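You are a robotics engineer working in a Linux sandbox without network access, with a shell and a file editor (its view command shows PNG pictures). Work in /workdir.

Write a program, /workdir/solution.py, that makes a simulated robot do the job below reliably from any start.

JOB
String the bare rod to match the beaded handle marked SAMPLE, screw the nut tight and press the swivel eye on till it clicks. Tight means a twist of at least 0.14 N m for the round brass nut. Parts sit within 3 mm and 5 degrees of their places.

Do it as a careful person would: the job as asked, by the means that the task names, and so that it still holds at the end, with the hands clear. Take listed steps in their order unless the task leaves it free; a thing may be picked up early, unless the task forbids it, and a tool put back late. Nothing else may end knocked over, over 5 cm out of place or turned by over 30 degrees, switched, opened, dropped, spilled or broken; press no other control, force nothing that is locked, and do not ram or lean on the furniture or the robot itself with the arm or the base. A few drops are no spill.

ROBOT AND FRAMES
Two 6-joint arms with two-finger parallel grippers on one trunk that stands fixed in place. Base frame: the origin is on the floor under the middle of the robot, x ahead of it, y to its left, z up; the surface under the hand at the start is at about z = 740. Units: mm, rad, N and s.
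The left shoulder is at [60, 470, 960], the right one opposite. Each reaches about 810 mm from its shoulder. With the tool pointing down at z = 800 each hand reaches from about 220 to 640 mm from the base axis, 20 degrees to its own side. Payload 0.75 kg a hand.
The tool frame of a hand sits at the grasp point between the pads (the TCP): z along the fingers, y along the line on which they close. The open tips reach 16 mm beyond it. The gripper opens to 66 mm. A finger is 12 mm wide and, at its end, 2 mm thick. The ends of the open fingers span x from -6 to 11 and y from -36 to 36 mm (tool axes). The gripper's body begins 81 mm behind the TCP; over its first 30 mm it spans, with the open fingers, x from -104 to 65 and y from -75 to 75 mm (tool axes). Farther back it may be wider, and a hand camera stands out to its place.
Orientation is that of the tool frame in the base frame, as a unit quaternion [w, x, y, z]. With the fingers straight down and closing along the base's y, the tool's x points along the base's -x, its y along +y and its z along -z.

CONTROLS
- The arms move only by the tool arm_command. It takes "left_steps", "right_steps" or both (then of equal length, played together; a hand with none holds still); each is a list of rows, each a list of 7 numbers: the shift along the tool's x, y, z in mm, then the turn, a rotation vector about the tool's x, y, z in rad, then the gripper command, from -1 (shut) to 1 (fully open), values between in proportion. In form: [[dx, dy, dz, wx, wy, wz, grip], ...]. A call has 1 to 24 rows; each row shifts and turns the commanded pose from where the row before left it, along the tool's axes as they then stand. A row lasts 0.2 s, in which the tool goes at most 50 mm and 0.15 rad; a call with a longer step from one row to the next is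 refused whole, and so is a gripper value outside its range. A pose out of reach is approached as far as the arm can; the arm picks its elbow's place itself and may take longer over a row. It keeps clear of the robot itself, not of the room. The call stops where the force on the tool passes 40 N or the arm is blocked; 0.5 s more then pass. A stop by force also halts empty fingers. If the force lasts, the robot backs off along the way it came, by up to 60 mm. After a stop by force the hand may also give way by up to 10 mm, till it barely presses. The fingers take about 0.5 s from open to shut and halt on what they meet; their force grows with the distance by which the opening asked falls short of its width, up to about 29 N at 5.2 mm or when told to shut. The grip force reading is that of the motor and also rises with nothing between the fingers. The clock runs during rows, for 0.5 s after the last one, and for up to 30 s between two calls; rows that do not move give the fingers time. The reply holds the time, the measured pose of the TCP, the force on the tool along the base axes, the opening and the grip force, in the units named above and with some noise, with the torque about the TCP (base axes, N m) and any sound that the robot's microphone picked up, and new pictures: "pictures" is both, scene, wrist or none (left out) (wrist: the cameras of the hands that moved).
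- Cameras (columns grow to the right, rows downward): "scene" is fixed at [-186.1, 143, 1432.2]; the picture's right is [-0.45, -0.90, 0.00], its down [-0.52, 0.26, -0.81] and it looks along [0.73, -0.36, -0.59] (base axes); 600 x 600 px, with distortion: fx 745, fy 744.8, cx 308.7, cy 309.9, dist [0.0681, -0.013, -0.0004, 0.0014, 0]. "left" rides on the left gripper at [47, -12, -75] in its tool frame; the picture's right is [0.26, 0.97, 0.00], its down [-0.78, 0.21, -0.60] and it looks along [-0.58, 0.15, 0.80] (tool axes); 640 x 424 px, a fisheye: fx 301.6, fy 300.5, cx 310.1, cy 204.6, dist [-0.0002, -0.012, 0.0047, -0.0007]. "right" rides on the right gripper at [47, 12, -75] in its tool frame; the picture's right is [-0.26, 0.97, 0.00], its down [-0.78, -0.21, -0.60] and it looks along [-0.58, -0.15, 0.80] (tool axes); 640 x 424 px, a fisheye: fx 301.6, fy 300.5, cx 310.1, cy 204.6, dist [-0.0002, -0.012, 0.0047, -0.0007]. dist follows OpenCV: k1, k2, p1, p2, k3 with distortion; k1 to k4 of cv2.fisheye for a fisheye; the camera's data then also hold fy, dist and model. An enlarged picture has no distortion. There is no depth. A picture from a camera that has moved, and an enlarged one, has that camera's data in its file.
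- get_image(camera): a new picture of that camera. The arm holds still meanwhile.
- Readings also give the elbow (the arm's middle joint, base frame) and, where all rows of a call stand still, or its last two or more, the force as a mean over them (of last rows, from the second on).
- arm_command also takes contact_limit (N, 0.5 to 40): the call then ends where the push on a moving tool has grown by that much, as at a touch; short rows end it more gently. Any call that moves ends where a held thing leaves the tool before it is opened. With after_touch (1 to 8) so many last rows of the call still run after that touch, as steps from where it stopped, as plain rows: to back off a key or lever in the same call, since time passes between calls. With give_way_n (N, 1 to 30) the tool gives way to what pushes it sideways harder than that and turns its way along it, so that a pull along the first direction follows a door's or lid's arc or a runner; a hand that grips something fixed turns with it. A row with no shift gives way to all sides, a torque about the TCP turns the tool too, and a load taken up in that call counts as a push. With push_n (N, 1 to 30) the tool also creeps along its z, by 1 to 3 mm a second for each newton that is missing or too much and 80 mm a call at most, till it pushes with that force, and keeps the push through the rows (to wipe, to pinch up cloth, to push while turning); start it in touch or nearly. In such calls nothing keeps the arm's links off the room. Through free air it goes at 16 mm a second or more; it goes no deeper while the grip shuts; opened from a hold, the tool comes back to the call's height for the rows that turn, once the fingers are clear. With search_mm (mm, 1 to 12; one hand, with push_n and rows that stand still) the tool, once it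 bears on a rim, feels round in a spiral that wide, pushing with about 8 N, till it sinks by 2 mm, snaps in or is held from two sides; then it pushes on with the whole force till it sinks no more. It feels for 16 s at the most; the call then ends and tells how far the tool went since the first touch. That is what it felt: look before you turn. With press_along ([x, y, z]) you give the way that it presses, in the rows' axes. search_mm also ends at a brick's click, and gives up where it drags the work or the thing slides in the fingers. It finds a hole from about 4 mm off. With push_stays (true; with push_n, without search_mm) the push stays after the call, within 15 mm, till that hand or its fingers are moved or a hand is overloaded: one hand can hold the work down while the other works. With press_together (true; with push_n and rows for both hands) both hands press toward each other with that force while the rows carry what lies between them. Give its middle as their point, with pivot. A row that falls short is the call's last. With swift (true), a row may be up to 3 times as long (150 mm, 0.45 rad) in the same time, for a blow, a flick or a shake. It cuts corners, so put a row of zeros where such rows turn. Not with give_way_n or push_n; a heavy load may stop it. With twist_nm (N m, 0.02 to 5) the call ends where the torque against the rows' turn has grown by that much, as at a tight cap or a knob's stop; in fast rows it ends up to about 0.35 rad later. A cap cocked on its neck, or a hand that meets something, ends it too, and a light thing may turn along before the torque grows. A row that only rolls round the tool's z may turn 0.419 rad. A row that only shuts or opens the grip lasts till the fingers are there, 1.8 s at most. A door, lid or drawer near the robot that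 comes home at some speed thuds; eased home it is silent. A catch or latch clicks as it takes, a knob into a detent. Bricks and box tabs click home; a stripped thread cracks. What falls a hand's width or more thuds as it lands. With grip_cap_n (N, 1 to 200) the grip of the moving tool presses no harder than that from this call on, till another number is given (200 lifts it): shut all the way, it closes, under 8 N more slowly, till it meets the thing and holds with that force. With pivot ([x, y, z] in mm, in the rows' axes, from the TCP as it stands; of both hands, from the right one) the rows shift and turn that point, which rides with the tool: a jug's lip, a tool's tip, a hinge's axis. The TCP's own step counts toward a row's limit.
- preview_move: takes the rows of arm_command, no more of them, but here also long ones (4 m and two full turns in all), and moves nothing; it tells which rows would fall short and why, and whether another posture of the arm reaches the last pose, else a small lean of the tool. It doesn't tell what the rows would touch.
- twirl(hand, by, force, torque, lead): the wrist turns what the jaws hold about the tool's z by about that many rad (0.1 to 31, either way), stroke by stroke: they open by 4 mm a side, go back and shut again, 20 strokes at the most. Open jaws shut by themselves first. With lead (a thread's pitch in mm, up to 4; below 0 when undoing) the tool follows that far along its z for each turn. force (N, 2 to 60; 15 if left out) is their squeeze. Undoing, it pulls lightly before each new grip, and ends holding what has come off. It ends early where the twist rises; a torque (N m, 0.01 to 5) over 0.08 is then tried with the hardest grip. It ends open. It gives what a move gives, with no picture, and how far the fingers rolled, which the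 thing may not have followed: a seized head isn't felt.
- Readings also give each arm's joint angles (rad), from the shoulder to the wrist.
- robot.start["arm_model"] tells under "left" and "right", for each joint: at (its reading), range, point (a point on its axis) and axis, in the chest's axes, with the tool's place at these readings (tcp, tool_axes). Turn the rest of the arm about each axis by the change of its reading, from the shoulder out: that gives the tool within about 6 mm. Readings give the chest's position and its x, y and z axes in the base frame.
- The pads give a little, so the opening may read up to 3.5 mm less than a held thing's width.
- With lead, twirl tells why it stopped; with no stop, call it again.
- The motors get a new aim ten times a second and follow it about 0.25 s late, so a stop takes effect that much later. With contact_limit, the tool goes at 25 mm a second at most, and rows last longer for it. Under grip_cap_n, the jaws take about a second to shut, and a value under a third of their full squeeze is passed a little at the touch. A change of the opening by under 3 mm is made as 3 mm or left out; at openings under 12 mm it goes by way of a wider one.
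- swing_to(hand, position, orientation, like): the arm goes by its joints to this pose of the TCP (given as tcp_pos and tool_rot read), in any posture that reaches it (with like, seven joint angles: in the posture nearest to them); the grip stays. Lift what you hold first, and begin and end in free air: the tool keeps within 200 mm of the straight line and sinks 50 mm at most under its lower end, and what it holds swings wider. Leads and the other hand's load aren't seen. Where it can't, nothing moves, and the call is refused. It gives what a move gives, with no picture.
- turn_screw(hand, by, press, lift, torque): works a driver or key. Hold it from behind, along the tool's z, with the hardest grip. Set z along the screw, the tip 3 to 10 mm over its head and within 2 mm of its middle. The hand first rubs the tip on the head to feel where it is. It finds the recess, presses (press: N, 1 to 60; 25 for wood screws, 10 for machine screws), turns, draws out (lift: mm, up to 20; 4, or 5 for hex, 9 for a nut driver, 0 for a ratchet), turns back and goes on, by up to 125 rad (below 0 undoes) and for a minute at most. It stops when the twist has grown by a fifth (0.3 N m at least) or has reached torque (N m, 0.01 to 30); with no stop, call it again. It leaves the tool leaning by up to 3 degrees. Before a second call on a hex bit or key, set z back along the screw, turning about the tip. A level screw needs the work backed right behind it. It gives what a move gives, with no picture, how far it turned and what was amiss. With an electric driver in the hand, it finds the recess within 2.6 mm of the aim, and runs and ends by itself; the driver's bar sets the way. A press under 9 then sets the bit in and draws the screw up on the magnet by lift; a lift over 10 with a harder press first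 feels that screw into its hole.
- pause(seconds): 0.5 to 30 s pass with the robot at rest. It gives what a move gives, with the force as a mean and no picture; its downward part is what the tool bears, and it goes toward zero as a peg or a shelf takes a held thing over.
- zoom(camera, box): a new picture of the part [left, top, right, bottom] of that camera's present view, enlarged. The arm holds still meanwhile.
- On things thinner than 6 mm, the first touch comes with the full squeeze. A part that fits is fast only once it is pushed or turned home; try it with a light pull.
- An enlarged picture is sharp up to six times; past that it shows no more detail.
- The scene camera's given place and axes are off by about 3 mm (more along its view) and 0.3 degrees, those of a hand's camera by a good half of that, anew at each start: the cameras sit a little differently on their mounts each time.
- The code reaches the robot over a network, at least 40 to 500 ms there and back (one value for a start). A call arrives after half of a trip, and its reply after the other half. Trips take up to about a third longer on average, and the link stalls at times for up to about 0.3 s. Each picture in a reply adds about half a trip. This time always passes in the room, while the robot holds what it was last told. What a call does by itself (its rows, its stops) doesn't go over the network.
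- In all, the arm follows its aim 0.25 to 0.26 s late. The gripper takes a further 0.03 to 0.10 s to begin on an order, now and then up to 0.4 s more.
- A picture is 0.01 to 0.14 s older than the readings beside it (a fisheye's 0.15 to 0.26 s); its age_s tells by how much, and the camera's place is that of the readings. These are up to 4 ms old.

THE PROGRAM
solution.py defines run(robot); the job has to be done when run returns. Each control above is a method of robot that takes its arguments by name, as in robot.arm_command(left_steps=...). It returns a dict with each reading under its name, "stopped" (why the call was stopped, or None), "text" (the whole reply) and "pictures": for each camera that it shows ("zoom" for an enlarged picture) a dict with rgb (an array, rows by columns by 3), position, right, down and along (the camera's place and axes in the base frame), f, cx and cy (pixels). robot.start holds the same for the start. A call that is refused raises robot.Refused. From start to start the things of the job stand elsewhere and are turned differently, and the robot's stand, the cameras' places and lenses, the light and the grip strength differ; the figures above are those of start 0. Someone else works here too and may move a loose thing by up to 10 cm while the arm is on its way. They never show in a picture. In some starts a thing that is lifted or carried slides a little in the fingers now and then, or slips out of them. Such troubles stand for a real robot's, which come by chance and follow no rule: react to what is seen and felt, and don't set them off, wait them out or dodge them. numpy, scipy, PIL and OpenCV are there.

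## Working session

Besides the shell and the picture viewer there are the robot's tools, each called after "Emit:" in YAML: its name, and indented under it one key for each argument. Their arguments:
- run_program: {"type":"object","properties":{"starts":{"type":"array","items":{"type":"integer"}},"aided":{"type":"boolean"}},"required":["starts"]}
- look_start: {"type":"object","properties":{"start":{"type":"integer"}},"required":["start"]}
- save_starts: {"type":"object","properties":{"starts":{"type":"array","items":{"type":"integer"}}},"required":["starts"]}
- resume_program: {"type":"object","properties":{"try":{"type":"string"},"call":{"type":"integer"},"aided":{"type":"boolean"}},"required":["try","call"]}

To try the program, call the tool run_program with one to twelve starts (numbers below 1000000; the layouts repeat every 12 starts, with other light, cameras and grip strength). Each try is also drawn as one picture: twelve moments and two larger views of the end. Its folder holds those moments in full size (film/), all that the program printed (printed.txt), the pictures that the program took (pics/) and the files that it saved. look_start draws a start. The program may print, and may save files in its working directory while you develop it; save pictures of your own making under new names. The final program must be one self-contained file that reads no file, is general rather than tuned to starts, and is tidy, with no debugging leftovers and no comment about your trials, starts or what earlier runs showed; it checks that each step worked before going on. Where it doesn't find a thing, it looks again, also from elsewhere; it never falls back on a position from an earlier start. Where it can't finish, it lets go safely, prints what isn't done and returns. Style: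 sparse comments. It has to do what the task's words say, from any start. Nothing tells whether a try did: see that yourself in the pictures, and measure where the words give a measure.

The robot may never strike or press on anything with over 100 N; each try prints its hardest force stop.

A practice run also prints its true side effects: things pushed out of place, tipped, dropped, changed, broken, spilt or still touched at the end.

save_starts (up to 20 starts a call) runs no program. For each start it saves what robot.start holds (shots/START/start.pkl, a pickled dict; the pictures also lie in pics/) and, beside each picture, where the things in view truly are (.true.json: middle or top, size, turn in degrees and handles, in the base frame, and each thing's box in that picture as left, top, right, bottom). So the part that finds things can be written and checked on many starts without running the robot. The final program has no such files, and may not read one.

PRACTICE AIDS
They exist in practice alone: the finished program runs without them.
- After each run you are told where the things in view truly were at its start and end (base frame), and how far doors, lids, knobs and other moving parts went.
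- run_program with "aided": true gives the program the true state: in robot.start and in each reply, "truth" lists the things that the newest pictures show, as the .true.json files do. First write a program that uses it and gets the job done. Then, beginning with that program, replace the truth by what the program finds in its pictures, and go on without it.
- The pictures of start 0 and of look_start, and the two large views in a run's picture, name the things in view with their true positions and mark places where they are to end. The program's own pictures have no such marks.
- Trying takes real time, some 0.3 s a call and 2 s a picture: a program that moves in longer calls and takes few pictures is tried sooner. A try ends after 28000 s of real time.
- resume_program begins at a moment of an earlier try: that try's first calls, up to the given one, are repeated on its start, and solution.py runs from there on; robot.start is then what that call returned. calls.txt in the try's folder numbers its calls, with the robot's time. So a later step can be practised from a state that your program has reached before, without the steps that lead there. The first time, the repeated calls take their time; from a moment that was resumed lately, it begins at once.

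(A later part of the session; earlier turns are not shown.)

```bash
cd /workdir && ls && wc -l src/*.py dev/*.py && grep inspect runs/011_start0/trace.txt | head -40
```

```text
__pycache__
dev
mk.sh
mont.py
pics
runs
shots
solution.py
src
start0
tmp
   73 src/a_head.py
  124 src/b_cam.py
  205 src/c_shapes.py
  194 src/cc_parts.py
   91 src/d_kin.py
  224 src/e_arm.py
  189 src/f_room.py
  205 src/g_job.py
  274 src/h_work.py
   17 dev/aid.py
   75 dev/base0.py
   26 dev/e1.py
   40 dev/e2.py
   27 dev/e3.py
   38 dev/e4.py
   16 dev/e5.py
   14 dev/e6.py
   50 dev/rec.py
   48 dev/vis.py
 1930 total
  inspect 36 brass cup 0.72 [ 645.53 -268.4   748.96] [ 1.25 -0.52 -1.22] 0.48
  inspect 38 brass cup 0.82 [ 644.59 -268.62  746.07] [-0.39  0.13 -0.44] 0.08
  inspect 40 brass cup 0.88 [ 644.64 -268.77  746.16] [-0.06 -0.13  0.06] 0.11
  inspect 65 brown bead 0.82 [ 394.73 -328.61  747.29] [-0.69  0.67 -2.48] 1.84
  inspect 67 brown bead 0.85 [ 393.26 -328.22  751.18] [-0.73  0.77  2.96] 0.32
  inspect 69 brown bead 0.9 [ 394.15 -328.25  750.08] [ 0.02 -0.42 -0.27] 0.15
  inspect 92 cream spacer 0.81 [ 518.04 -129.26  752.39] [-4.97  2.6   2.84] 0.59
  inspect 94 cream spacer 0.83 [ 517.65 -129.03  752.37] [-0.4   0.28 -0.  ] 0.28
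  inspect 96 cream spacer 0.86 [ 517.82 -129.02  752.52] [0.15 0.02 0.15] 0.22
  inspect 118 black bead 0.85 [ 538.83 -638.26  747.49] [-0.81 -0.71 -2.55] 2.1
  inspect 120 black bead 0.77 [ 538.55 -637.97  749.04] [-0.27 -0.03  1.33] 1.51
  inspect 123 black bead 0.73 [ 634.08 -213.38  747.82] [ 14.21  -7.05 -12.71] 1.99
  inspect 125 black bead 0.65 [ 633.3  -213.38  748.05] [-0.61 -0.15  0.09] 1.26
  inspect 128 black bead 0.82 [ 539.72 -637.52  748.03] [0.89 0.43 0.32] 1.89
  inspect 130 black bead 0.75 [ 539.22 -637.12  749.45] [-0.43  0.25  1.33] 1.4
  inspect 133 black bead 0.74 [ 632.34 -211.62  747.45] [-1.56  1.6  -0.5 ] 0.18
  inspect 135 black bead 0.63 [ 633.96 -212.75  748.46] [ 0.95 -1.35  0.52] 1.01
  inspect 138 black bead 0.82 [ 539.84 -637.19  748.33] [0.19 0.19 0.21] 1.88
  inspect 140 black bead 0.75 [ 539.76 -637.18  749.65] [-0.07 -0.21  1.27] 1.21
  inspect 143 black bead 0.73 [ 633.65 -212.24  748.3 ] [ 0.64 -0.84  0.37] 1.11
  inspect 145 black bead 0.61 [ 634.25 -212.17  748.24] [ 0.66 -0.03 -0.06] 1.01
  inspect 148 black bead 0.8 [ 540.17 -636.39  748.47] [0.34 0.59 0.09] 2.14
  inspect 150 black bead 0.77 [ 540.62 -636.09  749.47] [0.48 0.29 0.97] 1.45
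  inspect 153 black bead 0.71 [ 633.58 -212.67  748.19] [-0.02 -0.54 -0.1 ] 0.4
  inspect 155 black bead 0.61 [ 633.84 -212.63  748.72] [ 0.26 -0.05  0.5 ] 1.1
```

```bash
cd /workdir && cat src/a_head.py src/b_cam.py src/c_shapes.py
```

```text
"""Strings a bare rod like the SAMPLE handle, screws the nut tight and presses the swivel eye on."""
from functools import cached_property
from itertools import islice, product

import cv2
import numpy as np
from scipy.spatial import cKDTree
from scipy.spatial.transform import Rotation

X, Y, Z = 0, 1, 2
UP = np.array([0.0, 0.0, 1.0])
BENCH = 740.0


def unit(v):
    v = np.asarray(v, float)
    return v / np.maximum(np.linalg.norm(v, axis=-1, keepdims=True), 1e-12)


def norm(v):
    return float(np.linalg.norm(v))


def turn(vector):
    return cv2.Rodrigues(np.asarray(vector, float))[0]


def turn_of(matrix):
    return Rotation.from_matrix(matrix).as_rotvec()


def angle(a, b):
    return float(np.arccos(np.clip(unit(a) @ unit(b), -1, 1)))


def swing(a, b):
    """The least rotation that takes direction a to direction b."""
    axis = np.cross(a, b)
    if norm(axis) < 1e-9:
        axis = np.cross(a, [0.6, 0.8, 0.1])
    return turn(unit(axis) * angle(a, b))


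def heading(azimuth):
    return np.array([np.cos(azimuth), np.sin(azimuth), 0.0])


class Pose:
    def __init__(self, p, R=None):
        self.p = np.array(p, float)
        self.R = np.eye(3) if R is None else np.array(R, float)

    def __call__(self, points):
        return np.asarray(points, float) @ self.R.T + self.p

    def __matmul__(self, other):
        return Pose(self(other.p), self.R @ other.R)

    def inverse(self):
        return Pose(-self.R.T @ self.p, self.R.T)

    def shifted(self, by):
        return Pose(self.p + by, self.R)

    def turned(self, R, about=None):
        about = self.p if about is None else about
        return Pose(about + R @ (self.p - about), R @ self.R)

    @property
    def z(self):
        return self.R[:, 2]


# ---------------------------------------------------------------- pictures

BENCH_TONE = np.float32([-0.26, -0.11, 4.9])
PALETTE = [(name, tone) for name, tones in {
    "bench": [(0, 0, 0), (0, 0, -0.55), (0.07, -0.04, -0.15), (-0.1, 0.02, 0)],
    "board": [(0.18, 0.16, 0.3), (0.18, 0.15, -0.1)],
    "wood": [(0.41, -0.13, 0.35), (0.43, -0.22, -0.25)],
    "brass": [(0.42, -0.46, 0.5), (0.41, -0.5, 0), (0.25, -0.62, -0.4), (0.25, -0.33, 0.7), (0.3, -0.5, -0.9)],
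    "yellow": [(0.44, -1.0, 0.5), (0.43, -0.82, 0.3)],
    "brown": [(0.64, -0.33, 0.1), (0.6, -0.15, 0.2), (0.5, -0.27, -0.75), (0.62, -0.32, -0.3)],
    "red": [(1.3, 0, 0.3), (1.15, -0.05, -0.2), (0.85, -0.04, -0.6), (0.98, 0.12, 0.5)],
    "black": [(0.25, 0.16, -0.9), (0.05, 0, -1.3), (0.25, 0.16, -0.5), (0.25, 0.12, -2.0)],
    "cream": [(0.28, 0.04, 0.6), (0.21, -0.04, -0.25), (0.25, 0, 0.1), (0.26, 0.11, 0.75)],
    "teal": [(-0.65, 0.13, 0.2), (-0.65, 0.08, -0.6), (-0.4, 0.14, 0.25)],
    "pink": [(0.65, 0.28, 0.55), (0.65, 0.28, -0.15)],
}.items() for tone in tones]


class View:
    """A picture with its camera model."""

    def __init__(self, picture, pose=None):
        self.rgb = np.ascontiguousarray(picture["rgb"], np.uint8)
        self.size = np.array(self.rgb.shape[1::-1])
        u, _, v = np.linalg.svd(np.column_stack([picture[k] for k in ("right", "down", "along")]))
        self.pose = pose or Pose(picture["position"], u @ v)
        self.f = np.array([picture["f"], picture.get("fy", picture["f"])])
        self.c = np.array([picture["cx"], picture["cy"]]) - 0.5
        self.fisheye = picture.get("model") == "fisheye"
        self.k = np.array(picture.get("dist", np.zeros(5)), float)
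        self.layers = {}
        self.hidden = np.zeros(self.rgb.shape[:2], np.uint8)

    def project(self, points):
        c = (np.asarray(points, float) - self.pose.p) @ self.pose.R
        k = self.k
        if self.fisheye:
            r = np.maximum(np.hypot(c[..., 0], c[..., 1]), 1e-9)
            t = np.minimum(np.arctan2(r, c[..., 2]), 1.7)
            t2 = t * t
            xy = c[..., :2] * (t * (1 + t2 * (k[0] + t2 * (k[1] + t2 * (k[2] + t2 * k[3])))) / r)[..., None]
        else:
            xy = c[..., :2] / np.maximum(c[..., 2:], 1.0)
            if k.any():
                x, y = xy[..., 0], xy[..., 1]
                r2 = np.minimum(x * x + y * y, 1.0)
                s = 1 + r2 * (k[0] + r2 * (k[1] + r2 * k[4]))
                xy = np.stack([x * s + 2 * k[2] * x * y + k[3] * (r2 + 2 * x * x),
                               y * s + 2 * k[3] * x * y + k[2] * (r2 + 2 * y * y)], -1)
        return xy * self.f + self.c

    def rays(self, pixels):
        xy = (np.asarray(pixels, float) - self.c) / self.f
        flat = xy.reshape(-1, 1, 2)
        if self.fisheye:
            flat = cv2.fisheye.undistortPoints(flat, np.eye(3), self.k)
        elif self.k.any():
            flat = cv2.undistortPoints(flat, np.eye(3), self.k)
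        xy = flat.reshape(xy.shape)
        return unit(np.concatenate([xy, np.ones_like(xy[..., :1])], -1)) @ self.pose.R.T

    def on_level(self, pixels, z):
        d = self.rays(pixels)
        return self.pose.p + d * (z - self.pose.p[2]) / np.minimum(d[..., 2:], -1e-3)

    def shows(self, pixels, margin=2):
        inside = np.all((pixels >= margin) & (pixels <= self.size - 1 - margin), -1)
        return inside & (sample(self.hidden, pixels) == 0)

    def paint(self, mask, points):
        """Fills a mask with the picture of the convex body that the points span."""
        points = points[(points - self.pose.p) @ self.pose.z > 5]
        if len(points) > 2:
            pixels = self.project(points) * mask.shape[1] / self.size[0]
            cv2.fillConvexPoly(mask, cv2.convexHull(np.round(pixels).astype(np.int32)), 1)
        return mask

    def scale(self, point):
        """Pixels per millimetre at a point."""
        across = swing(UP, point - self.pose.p)[:, :2].T
        return float(np.sqrt(abs(np.linalg.det(self.project(point + across) - self.project(point))))) + 1e-6

    @cached_property
    def pyramid(self):
        r, g, b = np.moveaxis(np.sqrt(self.rgb.astype(np.float32) + 6) * 20, -1, 0)
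        layers = [np.dstack([(r + g + b) / 3, r - g, (r + g) / 2 - b])]
        for _ in range(3):
            layers.append(cv2.pyrDown(layers[-1]))
        return layers

    def slopes(self, pixels, blur):
        """Colour gradients along x and y, as step heights at the given blur."""
        level = max(0, int(round(2 * np.log2(blur))))
        octave = min(max(level - 1, 0) // 2, 3)
        if level not in self.layers:
            sigma = 0.9 * 2 ** (level / 2 - octave)
            soft = cv2.GaussianBlur(self.pyramid[octave], (0, 0), sigma)
            self.layers[level] = [cv2.Sobel(soft, -1, dx, 1 - dx, scale=np.hypot(sigma, 0.8) * 2.5 / 8) for dx in (1, 0)]
        return [sample(layer, pixels / 2 ** octave) for layer in self.layers[level]]

    @cached_property
    def tones(self):
        """Log red/green, log blue/green and log brightness at half size, relative to the bench's."""
        light = np.log(cv2.pyrDown(self.rgb).astype(np.float32) + 8)
        tones = np.dstack([light[..., 0] - light[..., 1], light[..., 2] - light[..., 1], light.max(2)])
        green = np.all(abs(tones - BENCH_TONE) < [0.13, 0.12, 0.7], -1)
        return tones - (np.median(tones[green], 0) if green.mean() > 0.03 else BENCH_TONE)

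    @cached_property
    def labels(self):
        known, weight = np.array([tone for _, tone in PALETTE], np.float32), np.float32([1, 1, 0.1])
        return ((known ** 2) @ weight - 2 * self.tones @ (known * weight).T).argmin(-1)

    def mask(self, *colours):
        return np.array([name in colours for name, _ in PALETTE], np.uint8)[self.labels] * (1 - self.hidden[::2, ::2])


def sample(image, pixels):
    pixels = np.asarray(pixels, np.float32)
    grid = pixels if pixels.ndim == 3 else pixels.reshape(1, -1, 2)
    out = cv2.remap(image, grid, None, cv2.INTER_LINEAR, borderMode=cv2.BORDER_REPLICATE)
    return out.reshape(pixels.shape[:-1] + image.shape[2:])


# ---------------------------------------------------------------- shapes and their outlines

def circle(radius, z, count=64):
    a = np.arange(count) * 2 * np.pi / count
    c, s = np.cos(a), np.sin(a)
    return np.column_stack([radius * c, radius * s, np.full(count, z)]), np.column_stack([-s, c, 0 * a])


class Turned:
    """A convex turned part; the profile (radius, z) runs from the lower mouth of its bore to the upper."""
    free_turns = 2

    def __init__(self, profile, sharp=None, bore=3.4, sink=1.25):
        self.profile = np.array(profile, float)
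        self.radius = self.profile[:, 0].max()
        self.foot, self.top = self.profile[0, 1], self.profile[-1, 1]
        self.height = self.top - self.foot
        self.extent = float(np.linalg.norm(self.profile, axis=1).max())
        self.bore, self.sink = bore, sink
        self.normals = unit(np.diff(self.profile, axis=0)[:, ::-1] * [1, -1])
        self.sharp = np.ones(len(profile), bool) if sharp is None else np.isin(np.arange(len(profile)), sharp)
        rings = [circle(r, z) for r, z in self.profile]
        self.rings, self.tangents = np.array([r[0] for r in rings]), rings[0][1]
        self.skin = self.rings[:, ::4].reshape(-1, 3)
        self.bodies = [self.skin]

    def outline(self, eye):
        """Visible edges from eye (part's frame): points, tangents and whether each is on the silhouette."""
        radial = eye[0] * self.tangents[:, 1] - eye[1] * self.tangents[:, 0]
        n, start = self.normals, self.profile[:-1]
        front = n[:, :1] * (radial - start[:, :1]) + n[:, 1:] * (eye[2] - start[:, 1:]) > 0
        below, above = np.vstack([front[:1], front]), np.vstack([front, front[-1:]])
        rim = below != above
        crease = below & above & self.sharp[:, None]
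        crease[[0, -1], ::2] = False
        i, j = np.nonzero(rim | crease)
        points, tangents, outer = [self.rings[i, j]], [self.tangents[j]], [rim[i, j]]
        away, bearing = np.hypot(eye[0], eye[1]) + 1e-9, np.arctan2(eye[1], eye[0])
        for k in np.nonzero(front.any(1) & ~front.all(1))[0]:
            a, b = self.profile[k], self.profile[k + 1]
            half = np.arccos(np.clip((a[0] + n[k, 1] / n[k, 0] * (a[1] - eye[2])) / away, -1, 1))
            count = int(norm(b - a) * away / norm(eye) + 0.5)
            rz = a + (np.arange(count)[:, None] + 0.5) / max(count, 1) * (b - a)
            for side in (-half, half) if count else ():
                lift = np.array([heading(bearing + side), UP])
                points.append(rz @ lift)
                tangents.append(np.tile(unit(b - a) @ lift, (count, 1)))
                outer.append(np.ones(count, bool))
        for end, sign in ((0, -1), (-1, 1)):
            mouth, z = self.profile[end]
            over = sign * (eye[2] - z)
            if self.bore and over > 0:
                p, t = circle(self.bore, z - sign * self.sink, 24)
                through = p[:, :2] + (eye[:2] - p[:, :2]) * self.sink / (over + self.sink)
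                seen = np.linalg.norm(through, axis=1) < mouth - 0.2
                points.append(p[seen])
                tangents.append(t[seen])
                outer.append(np.zeros(seen.sum(), bool))
        return np.vstack(points), np.vstack(tangents), np.concatenate(outer)


class Eye:
    """The swivel eye: a socket about the origin, open toward -z, under a ring in the xz plane."""
    free_turns = 3

    def __init__(self, radius=8.05, height=13.1, ring=10.45, wire=2.48, centre=18.1, chamfer=0.85, mouth=4.3):
        h = height / 2
        self.socket = Turned([(mouth, -h), (radius - chamfer, -h), (radius, chamfer - h),
                              (radius, h - chamfer), (radius - chamfer, h), (0, h)], sharp=range(5), bore=0)
        self.radius, self.ring, self.wire, self.centre = radius, ring, wire, centre
        self.foot, self.top = -h, centre + ring + wire
        self.height = self.top - self.foot
        self.extent = self.top
        hoop = np.array([circle(ring + wire * np.cos(a), wire * np.sin(a), 16)[0] for a in np.arange(6) * np.pi / 3])
        hoop = hoop[..., [0, 2, 1]] + centre * UP
        self.skin = np.vstack([self.socket.skin, *hoop])
        self.bodies = [self.socket.skin] + [hoop[:, [k - 1, k]].reshape(-1, 3) for k in range(16)]

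    def outline(self, eye):
        points, tangents, outer = self.socket.outline(eye)
        core, along = (v[:, [0, 2, 1]] for v in circle(self.ring, 0, 48))
        core = core + self.centre * UP
        sight = unit(eye - points)
        offset = core[None] - points[:, None]
        ahead = np.maximum(np.einsum("ijk,ik->ij", offset, sight), 0)
        seen = ((offset ** 2).sum(-1) - ahead ** 2).min(1) > (self.wire + 0.1) ** 2
        aside = self.wire * unit(np.cross(along, eye - core))
        wire, along = np.vstack([core + aside, core - aside]), np.vstack([along, along])
        sight = unit(eye - wire)
        walk = wire[:, None] + sight[:, None] * np.arange(0, 36, 1.5)[:, None]
        in_socket = (np.hypot(walk[..., 0], walk[..., 1]) < self.radius + 0.2) & (abs(walk[..., 2]) < 0.2 - self.foot)
        in_ring = np.hypot(np.hypot(walk[..., 0], walk[..., 2] - self.centre) - self.ring, walk[..., 1]) < self.wire - 0.1
        clear = ~(in_socket | in_ring).any(1)
        return (np.vstack([points[seen], wire[clear]]), np.vstack([tangents[seen], along[clear]]),
                np.concatenate([outer[seen], np.ones(clear.sum(), bool)]))


class Wires:
    """Straight edges that are always in sight."""
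    free_turns = 3

    def __init__(self, segments, spacing=1.0):
        runs = [np.linspace(a, b, int(norm(np.subtract(b, a)) / spacing) + 3)[1:-1] for a, b in segments]
        self.points = np.vstack(runs)
        self.tangents = np.vstack([np.tile(unit(np.subtract(b, a)), (len(r), 1)) for r, (a, b) in zip(runs, segments)])

    def outline(self, eye):
        return self.points, self.tangents, np.ones(len(self.points), bool)


def finger_edges(opening):
    edges = np.array([[(8.8, 0, 16.0), (-0.7, -0.1, 15.4)], [(-0.6, -0.3, 15.3), (-9.0, 2.1, -9.0)],
                      [(8.65, 1.8, 16.0), (13.1, 9.8, -4.0)]]) + [0, opening / 2, 0]
    return Wires(np.vstack([edges, edges * [1, -1, 1]]), 0.7)


def rectangle(x, y, z):
    corners = [(-x, -y, z), (x, -y, z), (x, y, z), (-x, y, z)]
    return list(zip(corners, corners[1:] + corners[:1]))


def mirrored(upper, **details):
    return Turned([(r, -z) for r, z in upper[::-1]] + upper, **details)


def barrel(half):
    return mirrored([(13.8, half - 5.15), (12.8, half - 2.42), (10.4, half - 0.92), (6.5, half), (4.6, half)],
                    sharp=(0, 9))


SHAPES = {
    "bead": barrel(9.12),
    "long": barrel(15.1),
    "spacer": mirrored([(12.5, 3.2), (11.7, 4.0), (4.65, 4.0)]),
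    "nut": mirrored([(10.0, 3.7), (9.2, 4.5), (4.0, 4.5)], sink=0.7),
    "cup": Turned([(4.65, -6), (8.5, -6), (12, -2), (12, 5.45), (11.45, 6), (4.65, 6)]),
    "eye": Eye(),
}
ROD_END = Turned([(3, -45), (3, -22), (3, -1), (2, 0), (0, 0)], sharp=(1, 3), bore=0)
PLATE, BLOCK, COLLAR = (40, 45, 8), (20, 26, 47.4), 55.0
STAND = Wires(rectangle(*PLATE) + rectangle(*BLOCK), 3)


def edge_heights(view, grid, normals, blur):
    """Height of the colour step along each row's normal at the pixels of that row."""
    gx, gy = view.slopes(grid, blur)
    nx, ny = normals[:, None, :1], normals[:, None, 1:]
    across, along = ((gx * nx + gy * ny) ** 2).sum(-1), ((gx * ny - gy * nx) ** 2).sum(-1)
    return np.sqrt(np.maximum(across - 3 * along, 0))


def drawn(view, shape, pose):
    points, tangents, outer = shape.outline(pose.R.T @ (view.pose.p - pose.p))
    points = pose(points)
    pixels = view.project(points)
    normals = unit(view.project(points + 0.1 * tangents @ pose.R.T) - pixels)[:, ::-1] * [1, -1]
    return points, pixels, normals, outer


def match_edges(view, shape, pose, reach):
    """For each outline point: its place, the offset to the edge in the picture (mm), a weight, and the offset's slope."""
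    points, pixels, normals, outer = drawn(view, shape, pose)
    scale = view.scale(pose.p)
    span = max(reach * scale, 2.0)
    offsets = np.linspace(-span, span, 15)
    height = edge_heights(view, pixels[:, None] + normals[:, None] * offsets[:, None], normals, span / 7)
    left, mid, right = height[:, :-2], height[:, 1:-1], height[:, 2:]
    merit = mid / (mid + 12) * ((mid >= left) & (mid > right)) * np.exp(-(offsets[1:-1] / span) ** 2)
    pick = np.arange(len(points)), merit.argmax(1)
    bend = np.maximum(2 * mid[pick] - left[pick] - right[pick], 1e-6)
    shift = offsets[1:-1][pick[1]] + np.clip((right[pick] - left[pick]) / (2 * bend), -0.5, 0.5) * span / 7
    weight = mid[pick] ** 2 / (mid[pick] ** 2 + 36) * (merit[pick] > 0) * view.shows(pixels)
    slope = np.einsum("kij,ij->ik", view.project(points + 0.1 * np.eye(3)[:, None]) - pixels, normals) / (0.1 * scale)
    return points, shift / scale, weight, slope


def fit(view, shape, pose, reaches=(3, 2, 1.4, 1, 0.7, 0.5, 0.35, 0.35), depth_slack=20.0, turn_slack=0.3):
    """Moves a shape's pose until its outline lies on the picture's edges."""
    start = pose
    sight = unit(pose.p - view.pose.p)
    for reach in reaches:
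        points, offset, weight, slope = match_edges(view, shape, pose, reach)
        axes = pose.R[:, :shape.free_turns]
        J = np.hstack([slope, np.cross(points - pose.p, slope) @ axes])
        noise = max(reach, 2 / view.scale(pose.p)) / 4
        prior = np.diag([1e-3] * 3 + [turn_slack ** -2] * shape.free_turns)
        prior[:3, :3] += np.outer(sight, sight) / depth_slack ** 2
        gone = np.concatenate([pose.p - start.p, cv2.Rodrigues(pose.R @ start.R.T)[0].ravel() @ axes])
        step = np.zeros(len(gone))
        for wide in (3, 1.5, 1):
            w = weight / (1 + ((offset - J @ step) / (wide * noise)) ** 2) ** 2 / (3 * noise) ** 2
            step = np.linalg.solve(J.T * w @ J + prior, J.T * w @ offset - prior @ gone)
        pose = Pose(pose.p + step[:3], turn(axes @ step[3:]) @ pose.R)
    return pose


def support(view, shape, pose):
    """The share of a shape's outline that lies on edges, as far as the picture shows it."""
    tolerance = max(0.15, 0.8 / view.scale(pose.p))
    _, offset, weight, _ = match_edges(view, shape, pose, 3 * tolerance)
    _, pixels, _, outer = drawn(view, shape, pose)
    worth = np.where(outer, 1.0, 0.5)
    return float(worth @ (weight * np.exp(-0.5 * (offset / tolerance) ** 2)) / max(worth @ view.shows(pixels), worth.sum() / 2))
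```

```bash
cd /workdir && cat src/cc_parts.py src/d_kin.py
```

```text
# ---------------------------------------------------------------- finding the loose parts

FORMS = {"brown": ["bead"], "black": ["bead"], "yellow": ["bead"], "red": ["long"], "cream": ["spacer"],
         "teal": ["spacer"], "pink": ["spacer"], "brass": ["cup", "nut", "eye"]}
GLARE = {"brass": ("cream", "yellow")}
SURE = 0.45
FLIP = turn([np.pi, 0, 0])
CLOSE = (1.4, 1, 0.7, 0.5, 0.35, 0.35)


class Part:
    def __init__(self, colour, form, pose, score):
        self.colour, self.form, self.pose, self.score = colour, form, pose, score
        self.mark, self.failed, self.up = None, [], 1

    def __str__(self):
        return f"{self.colour} {'bead' if self.form == 'long' else self.form}"

    @property
    def shape(self):
        return SHAPES[self.form]

    @property
    def skin(self):
        return self.pose(self.shape.skin)

    @property
    def axis(self):
        """The bore's direction, upward."""
        return self.pose.z * np.copysign(1, self.pose.z[2])

    @property
    def mouth(self):
        """For a held part: the end of the bore that meets the rod, with z up the bore and y along the closing line."""
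        z = self.up * self.pose.z
        x = unit(np.cross([0, 1, 0], z))
        return Pose(self.pose.p + z * self.shape.foot, np.column_stack([x, np.cross(z, x), z]))

    @property
    def flat(self):
        return angle(self.axis, UP) < 0.15


def silhouette(view, shape, pose):
    mask = np.zeros(view.labels.shape, np.uint8)
    for body in shape.bodies:
        view.paint(mask, pose(body))
    return mask


def grown(mask, pixels):
    return cv2.distanceTransform(1 - mask, cv2.DIST_L2, 3) <= pixels


def likeness(view, colour, form, pose):
    """How well (0 to 1) a part at this pose explains the picture's edges and colours."""
    shape, scale = SHAPES[form], view.scale(pose.p) / 2
    inside, seen, mask = silhouette(view, shape, pose), view.hidden[::2, ::2] == 0, view.mask(colour, *GLARE.get(colour, ()))
    around = grown(inside, 3 * scale + 2) & ~grown(inside, 0.7 * scale + 1) & seen
    inside = (inside > 0) & seen
    if not inside.any() or not around.any():
        return 0.0
    return support(view, shape, pose) * min(1.0, mask[inside].mean() / 0.55) * (1 - 0.6 * mask[around].mean())


def attitudes(form, level):
    """Ways for a part to lie: at level 0 the usual ones, then leaning on something, then on its side."""
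    if form == "eye":
        ways = [[(1.8, 0)], [(1.45, 0), (2.1, 0)], [(0, 0), (1.75, 0.7), (1.75, -0.7)]][level]
        return [turn(UP * a) @ turn([tilt, 0, 0]) @ turn(UP * roll) for tilt, roll in ways for a in np.arange(12) * np.pi / 6]
    tilt, count = [(0, 1), (0.62, 7), (1.5, 8)][level]
    ends = [np.eye(3), FLIP] if form == "cup" else [np.eye(3)]
    return [turn(tilt * heading(a)) @ end for a in np.arange(count) * (np.pi if level == 2 else 2 * np.pi) / count for end in ends]


def recognise(view, colour, point, depth_slack, forms=None, enough=0.72):
    """The part of a colour that best explains the blob at a point."""
    best = Part(colour, FORMS[colour][0], Pose(point), 0.0)
    for level in range(3):
        rough = []
        for form in forms or FORMS[colour]:
            for R in attitudes(form, level):
                pose = Pose(point - R[:, 2] * (7 if form == "eye" else 0), R)
                pose = fit(view, SHAPES[form], pose, (5, 4, 3), depth_slack / 4, 0.02)
                pose = fit(view, SHAPES[form], pose, (3, 2.2, 1.6, 1.1, 0.8), depth_slack)
                rough.append((support(view, SHAPES[form], pose), form, pose))
        for _, form, pose in sorted(rough, key=lambda r: -r[0])[:3]:
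            pose = fit(view, SHAPES[form], pose, CLOSE, depth_slack)
            score = likeness(view, colour, form, pose) - 0.02 * level
            if score > best.score:
                best = Part(colour, form, pose, score)
        if best.score > enough:
            break
    return best


def blobs(view, colours, size=8.0):
    """Places at bench height where the picture has a patch of these colours, by default about as large as a part."""
    mask = view.mask(*colours).astype(np.float32)
    scale = view.scale(view.on_level(view.size / 2, BENCH)) / 2
    shrink = float(np.clip(4 / size / scale, 0.05, 1))
    mask = cv2.resize(mask, None, fx=shrink, fy=shrink, interpolation=cv2.INTER_AREA)
    sigma = max(size * scale * shrink, 1.0)
    heat = cv2.GaussianBlur(mask, (0, 0), sigma, borderType=cv2.BORDER_CONSTANT) - cv2.GaussianBlur(mask, (0, 0), 3 * sigma)
    peak = cv2.dilate(heat, np.ones((2 * int(1.5 * sigma) + 1,) * 2, np.uint8))
    rows, columns = np.nonzero((heat == peak) & (heat > 0.2))
    pixels = (np.column_stack([columns, rows]) + 0.5) * view.size[0] / mask.shape[1] - 0.5
    return [view.on_level(pixel, BENCH + 10) for pixel in pixels]


def refit(view, part, depth_slack):
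    """The same part, fitted again from near its last pose."""
    pose = fit(view, part.shape, part.pose, (4, 3, 2), depth_slack, 0.02)
    pose = fit(view, part.shape, pose, (2, *CLOSE), depth_slack)
    return Part(part.colour, part.form, pose, likeness(view, part.colour, part.form, pose))


def locate(view, shape, pose, spread, depth_slack):
    """Seeks an upright shape within `spread` mm across the line of sight; returns its pose and support."""
    _, pixels, normals, _ = drawn(view, shape, pose)
    across = swing(UP, pose.p - view.pose.p)[:, :2].T
    pitch = max(1.0, spread / 12)
    steps = np.arange(-spread, spread + 0.01, pitch)
    places = pose.p + np.array(list(product(steps, steps))) @ across
    grid = pixels[:, None] + view.project(places) - view.project(pose.p)
    height = edge_heights(view, grid, normals, 0.6 * pitch * view.scale(pose.p)) * view.shows(grid)
    merit, found = (height / (height + 10)).mean(0), []
    while len(found) < 4 and merit.max() > 0:
        place = places[merit.argmax()]
        merit[np.linalg.norm(places - place, axis=1) < 2.5 * pitch] = 0
        seen = fit(view, shape, Pose(place, pose.R), (2 * pitch, 1.5 * pitch, *CLOSE), depth_slack, 0.015)
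        found.append((seen, support(view, shape, seen)))
    return max(found, key=lambda entry: entry[1], default=(pose, 0.0))


def raised_ground(view, part):
    """Points on boards and plates about a part that lies on the bench; None if it lies on one of them."""
    scale, floor = view.scale(part.pose.p) / 2, part.skin[:, Z].min()
    free = ~grown(silhouette(view, part.shape, part.pose), 1.0 * scale)
    mask = cv2.morphologyEx(view.mask("board", "wood") * free, cv2.MORPH_OPEN, np.ones((int(1.5 * scale) | 1,) * 2, np.uint8))
    ring = view.project(circle(part.shape.radius + 4, floor)[0] + [*part.pose.p[:2], 0]) / 2
    if sample(mask, ring).sum() > sample(view.mask("bench") * free, ring).sum() and (part.flat or part.form == "eye"):
        return None
    steps = np.arange(-39, 40, 3)
    points = np.array([(x, y, 6.5) for x in steps for y in steps]) + [*part.pose.p[:2], floor]
    pixels = view.project(points + 1.5 * UP)
    return points[view.shows(pixels) & (sample(mask, pixels / 2) > 0)]


def parts_in(view, depth_slack):
    """All that looks like a loose part, the surest first."""
    found = []
    for colour in FORMS:
        for point in blobs(view, [colour]):
            if 190 < point[X] < 860 and abs(point[Y]) < 900 and view.shows(view.project(point), 10 * view.scale(point)):
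                found.append(recognise(view, colour, point, depth_slack))
                if colour == "cream":
                    found.append(recognise(view, "brass", point, depth_slack, ["cup", "nut"], 0.0))
    kept = []
    for part in sorted(found, key=lambda part: -part.score):
        if part.score > 0.12 and all(norm(part.skin.mean(0) - other.skin.mean(0)) > 19 for other in kept):
            kept.append(part)
    return kept


def stands_in(view):
    """For each stand in the picture: its support, its foot and the share of label yellow on it."""
    found = []
    for point in blobs(view, ["wood", "yellow"], 26):
        seen, _ = locate(view, STAND, Pose([*point[:2], BENCH]), 42, 10)
        seen = fit(view, STAND, Pose(view.on_level(view.project(seen.p), BENCH)), (3, 2, *CLOSE), 2, 0.002)
        if view.shows(view.project(seen.p), 35 * view.scale(seen.p)):
            area = view.paint(np.zeros(view.labels.shape, np.uint8), seen(STAND.points))
            found.append((support(view, STAND, seen), seen.p, float(view.mask("yellow")[area > 0].mean())))
    return found


def read_beads(view, foot):
    """The colours between the brass ends of an upright handle, from below, and the share of the picture that agrees."""
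    toward = np.arctan2(*(view.pose.p - foot)[1::-1])
    ring = np.array([12.5 * heading(toward + a) for a in np.linspace(-0.7, 0.7, 9)])
    pixels = view.project(foot + ring + (COLLAR + np.arange(230.0))[:, None, None] * UP) / 2
    sums = {colour: np.r_[0, np.cumsum(sample(view.mask(colour), pixels).mean(1))] for colour in FORMS}
    ways = {z: (sums["brass"][z] - 0.3 * z, []) for z in range(5, 20)}
    for z in range(10, 200):
        for colour, slack in product(list(FORMS)[:-1], (-1, 0, 1)):
            below = z - round(SHAPES[FORMS[colour][0]].height) + slack
            if below in ways:
                merit = ways[below][0] + sums[colour][z] - sums[colour][below] - 0.3 * (z - below) - 0.7 * abs(slack)
                ways[z] = max(ways.get(z, (-np.inf,)), (merit, ways[below][1] + [colour]))
    merit, colours, z = max((merit + sums["brass"][z + 14] - sums["brass"][z], colours, z) for z, (merit, colours) in ways.items())
    return colours, (merit + 0.3 * z) / (z + 14)


# ---------------------------------------------------------------- kinematics

def about(axis, a):
    c, s = np.cos(a), np.sin(a)
    i, j = (axis + 1) % 3, (axis + 2) % 3
    R = np.zeros(np.shape(a) + (3, 3))
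    R[..., axis, axis], R[..., i, i], R[..., j, j], R[..., j, i], R[..., i, j] = 1, c, c, s, -s
    return R


def leaning(azimuth, lean, roll=0.0):
    """Tool axes with the fingers down and leaning out toward an azimuth; unrolled, the camera trails."""
    return about(Z, azimuth) @ about(Y, np.pi - lean) @ about(Z, roll)


class Linkage:
    """Joints: waist, upper arm from upright, elbow bend, forearm roll, wrist pitch, wrist roll."""

    def __init__(self, model, chest):
        point = np.array(model["point"])
        self.shoulder = point[1] + chest
        self.upper, self.fore = norm(point[3] - point[1]), norm(point[5] - point[3])
        self.hand = norm(model["tcp"] - point[5])
        kink = model["at"][3] - angle(point[3] - point[1], point[5] - point[3])
        side = np.sign(model["axis"][0][2])
        self.index, self.sign, self.zero = [0, 1, 3, 4, 5, 6], np.array([side, 1, 1, side, 1, side]), np.array([0, kink, -kink, 0, 0, 0])
        self.limits = np.sort(np.array(model["range"])[self.index].T * self.sign + self.zero, axis=0)
        self.limits[0, 2], self.limits[0, 4] = 0.05, 0.25

    def azimuth(self, point):
        return float(np.arctan2(point[1] - self.shoulder[1], point[0] - self.shoulder[0]))

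    def distance(self, point):
        return norm(np.asarray(point)[:2] - self.shoulder[:2])

    def links(self, q):
        """Origins and axes of the tool, the wrist link and the lower and upper forearm."""
        q = np.moveaxis(np.asarray(q), -1, 0)
        waist = about(Z, q[0])
        elbow = self.shoulder + self.upper * (waist @ about(Y, q[1]))[..., Z]
        upper = waist @ about(Y, q[1] + q[2])
        wrist = elbow + self.fore * upper[..., Z]
        lower = upper @ about(Z, q[3])
        link = lower @ about(Y, q[4])
        return (wrist + self.hand * link[..., Z], wrist, wrist, elbow), (link @ about(Z, q[5]), link, lower, upper)

    def pose(self, q):
        origins, axes = self.links(q)
        return Pose(origins[0], axes[0])

    def jacobian(self, q, point):
        """Shift (rows 0-2) and turn (rows 3-5) per radian of each joint, for a point that rides with the tool."""
        (_, wrist, _, elbow), (_, link, _, upper) = self.links(q)
        axes = np.array([UP, upper[:, Y], upper[:, Y], upper[:, Z], link[:, Y], link[:, Z]])
        return np.hstack([np.cross(axes, point - np.array([self.shoulder] * 2 + [elbow] + [wrist] * 3)), axes]).T

    def joints(self, pose):
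        """Joint angles for a pose; None beyond reach."""
        x, y, z = pose.p - self.hand * pose.z - self.shoulder
        bend = (x * x + y * y + z * z - self.upper ** 2 - self.fore ** 2) / (2 * self.upper * self.fore)
        if abs(bend) > 1:
            return None
        bend, waist = np.arccos(bend), np.arctan2(y, x)
        lift = np.arctan2(np.hypot(x, y), z) - np.arctan2(self.fore * np.sin(bend), self.upper + self.fore * np.cos(bend))
        W = (about(Z, waist) @ about(Y, lift + bend)).T @ pose.R
        return np.array([waist, lift, bend, np.arctan2(W[1, 2], W[0, 2]),
                         np.arccos(np.clip(W[2, 2], -1, 1)), np.arctan2(W[2, 1], -W[2, 0])])

    def ease(self, q):
        """How far (rad) a posture is from the joint limits and from a straight wrist or elbow."""
        return -1.0 if q is None else float(min((q - self.limits[0]).min(), (self.limits[1] - q).min()))


def body_boxes(opening, camera_side):
    """Boxes around the arm, as (link, x0, x1, y0, y1, z0, z1); the first FINGER_BOXES are the fingers' ends."""
    half = opening / 2
    fingers = [(0, -0.8 - 0.35 * (16 - z0), 8.8 + 0.23 * (16 - z0), *sorted((s * half, s * (half + 1.8 + 0.4 * (16 - z0)))), z0, z1)
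               for z0, z1 in ((13, 16), (8, 13), (0, 8), (-14, 0), (-32, -14)) for s in (1, -1)]
    roots = [(0, -27, 28, *sorted((s * half, s * (half + 28))), -81, -32) for s in (1, -1)]
    return np.array(fingers + roots + [
        (0, -20, 20, -75, 75, -106, -81), (0, -28, 28, -50, 50, -106, -81), (0, -36, 36, -22, 22, -106, -81),
        (0, -25, 25, -32, 32, -135, -106), (0, 20, 66, *sorted((-2 * camera_side, 25 * camera_side)), -95, -70),
        (0, -106, -60, -23, 23, -150, -98), (0, -60, -25, -20, 20, -140, -112), (1, -26, 26, -30, 30, -15, 66),
        (2, -20, 20, -36, 36, -100, 15), (3, -18, 18, -20, 20, 0, 200), (3, -25, 25, -52, 52, -20, 60)])


FINGER_BOXES = 10
CORNERS = np.array(list(product((-1, 1), repeat=3)))
FINGER = np.array([(x, y, z) for z, xs, ys in ((16.3, (-1.2, 9.2), (-0.4, 2.2)), (-45, (-22, 24), (0, 26))) for x in xs for y in ys])
```

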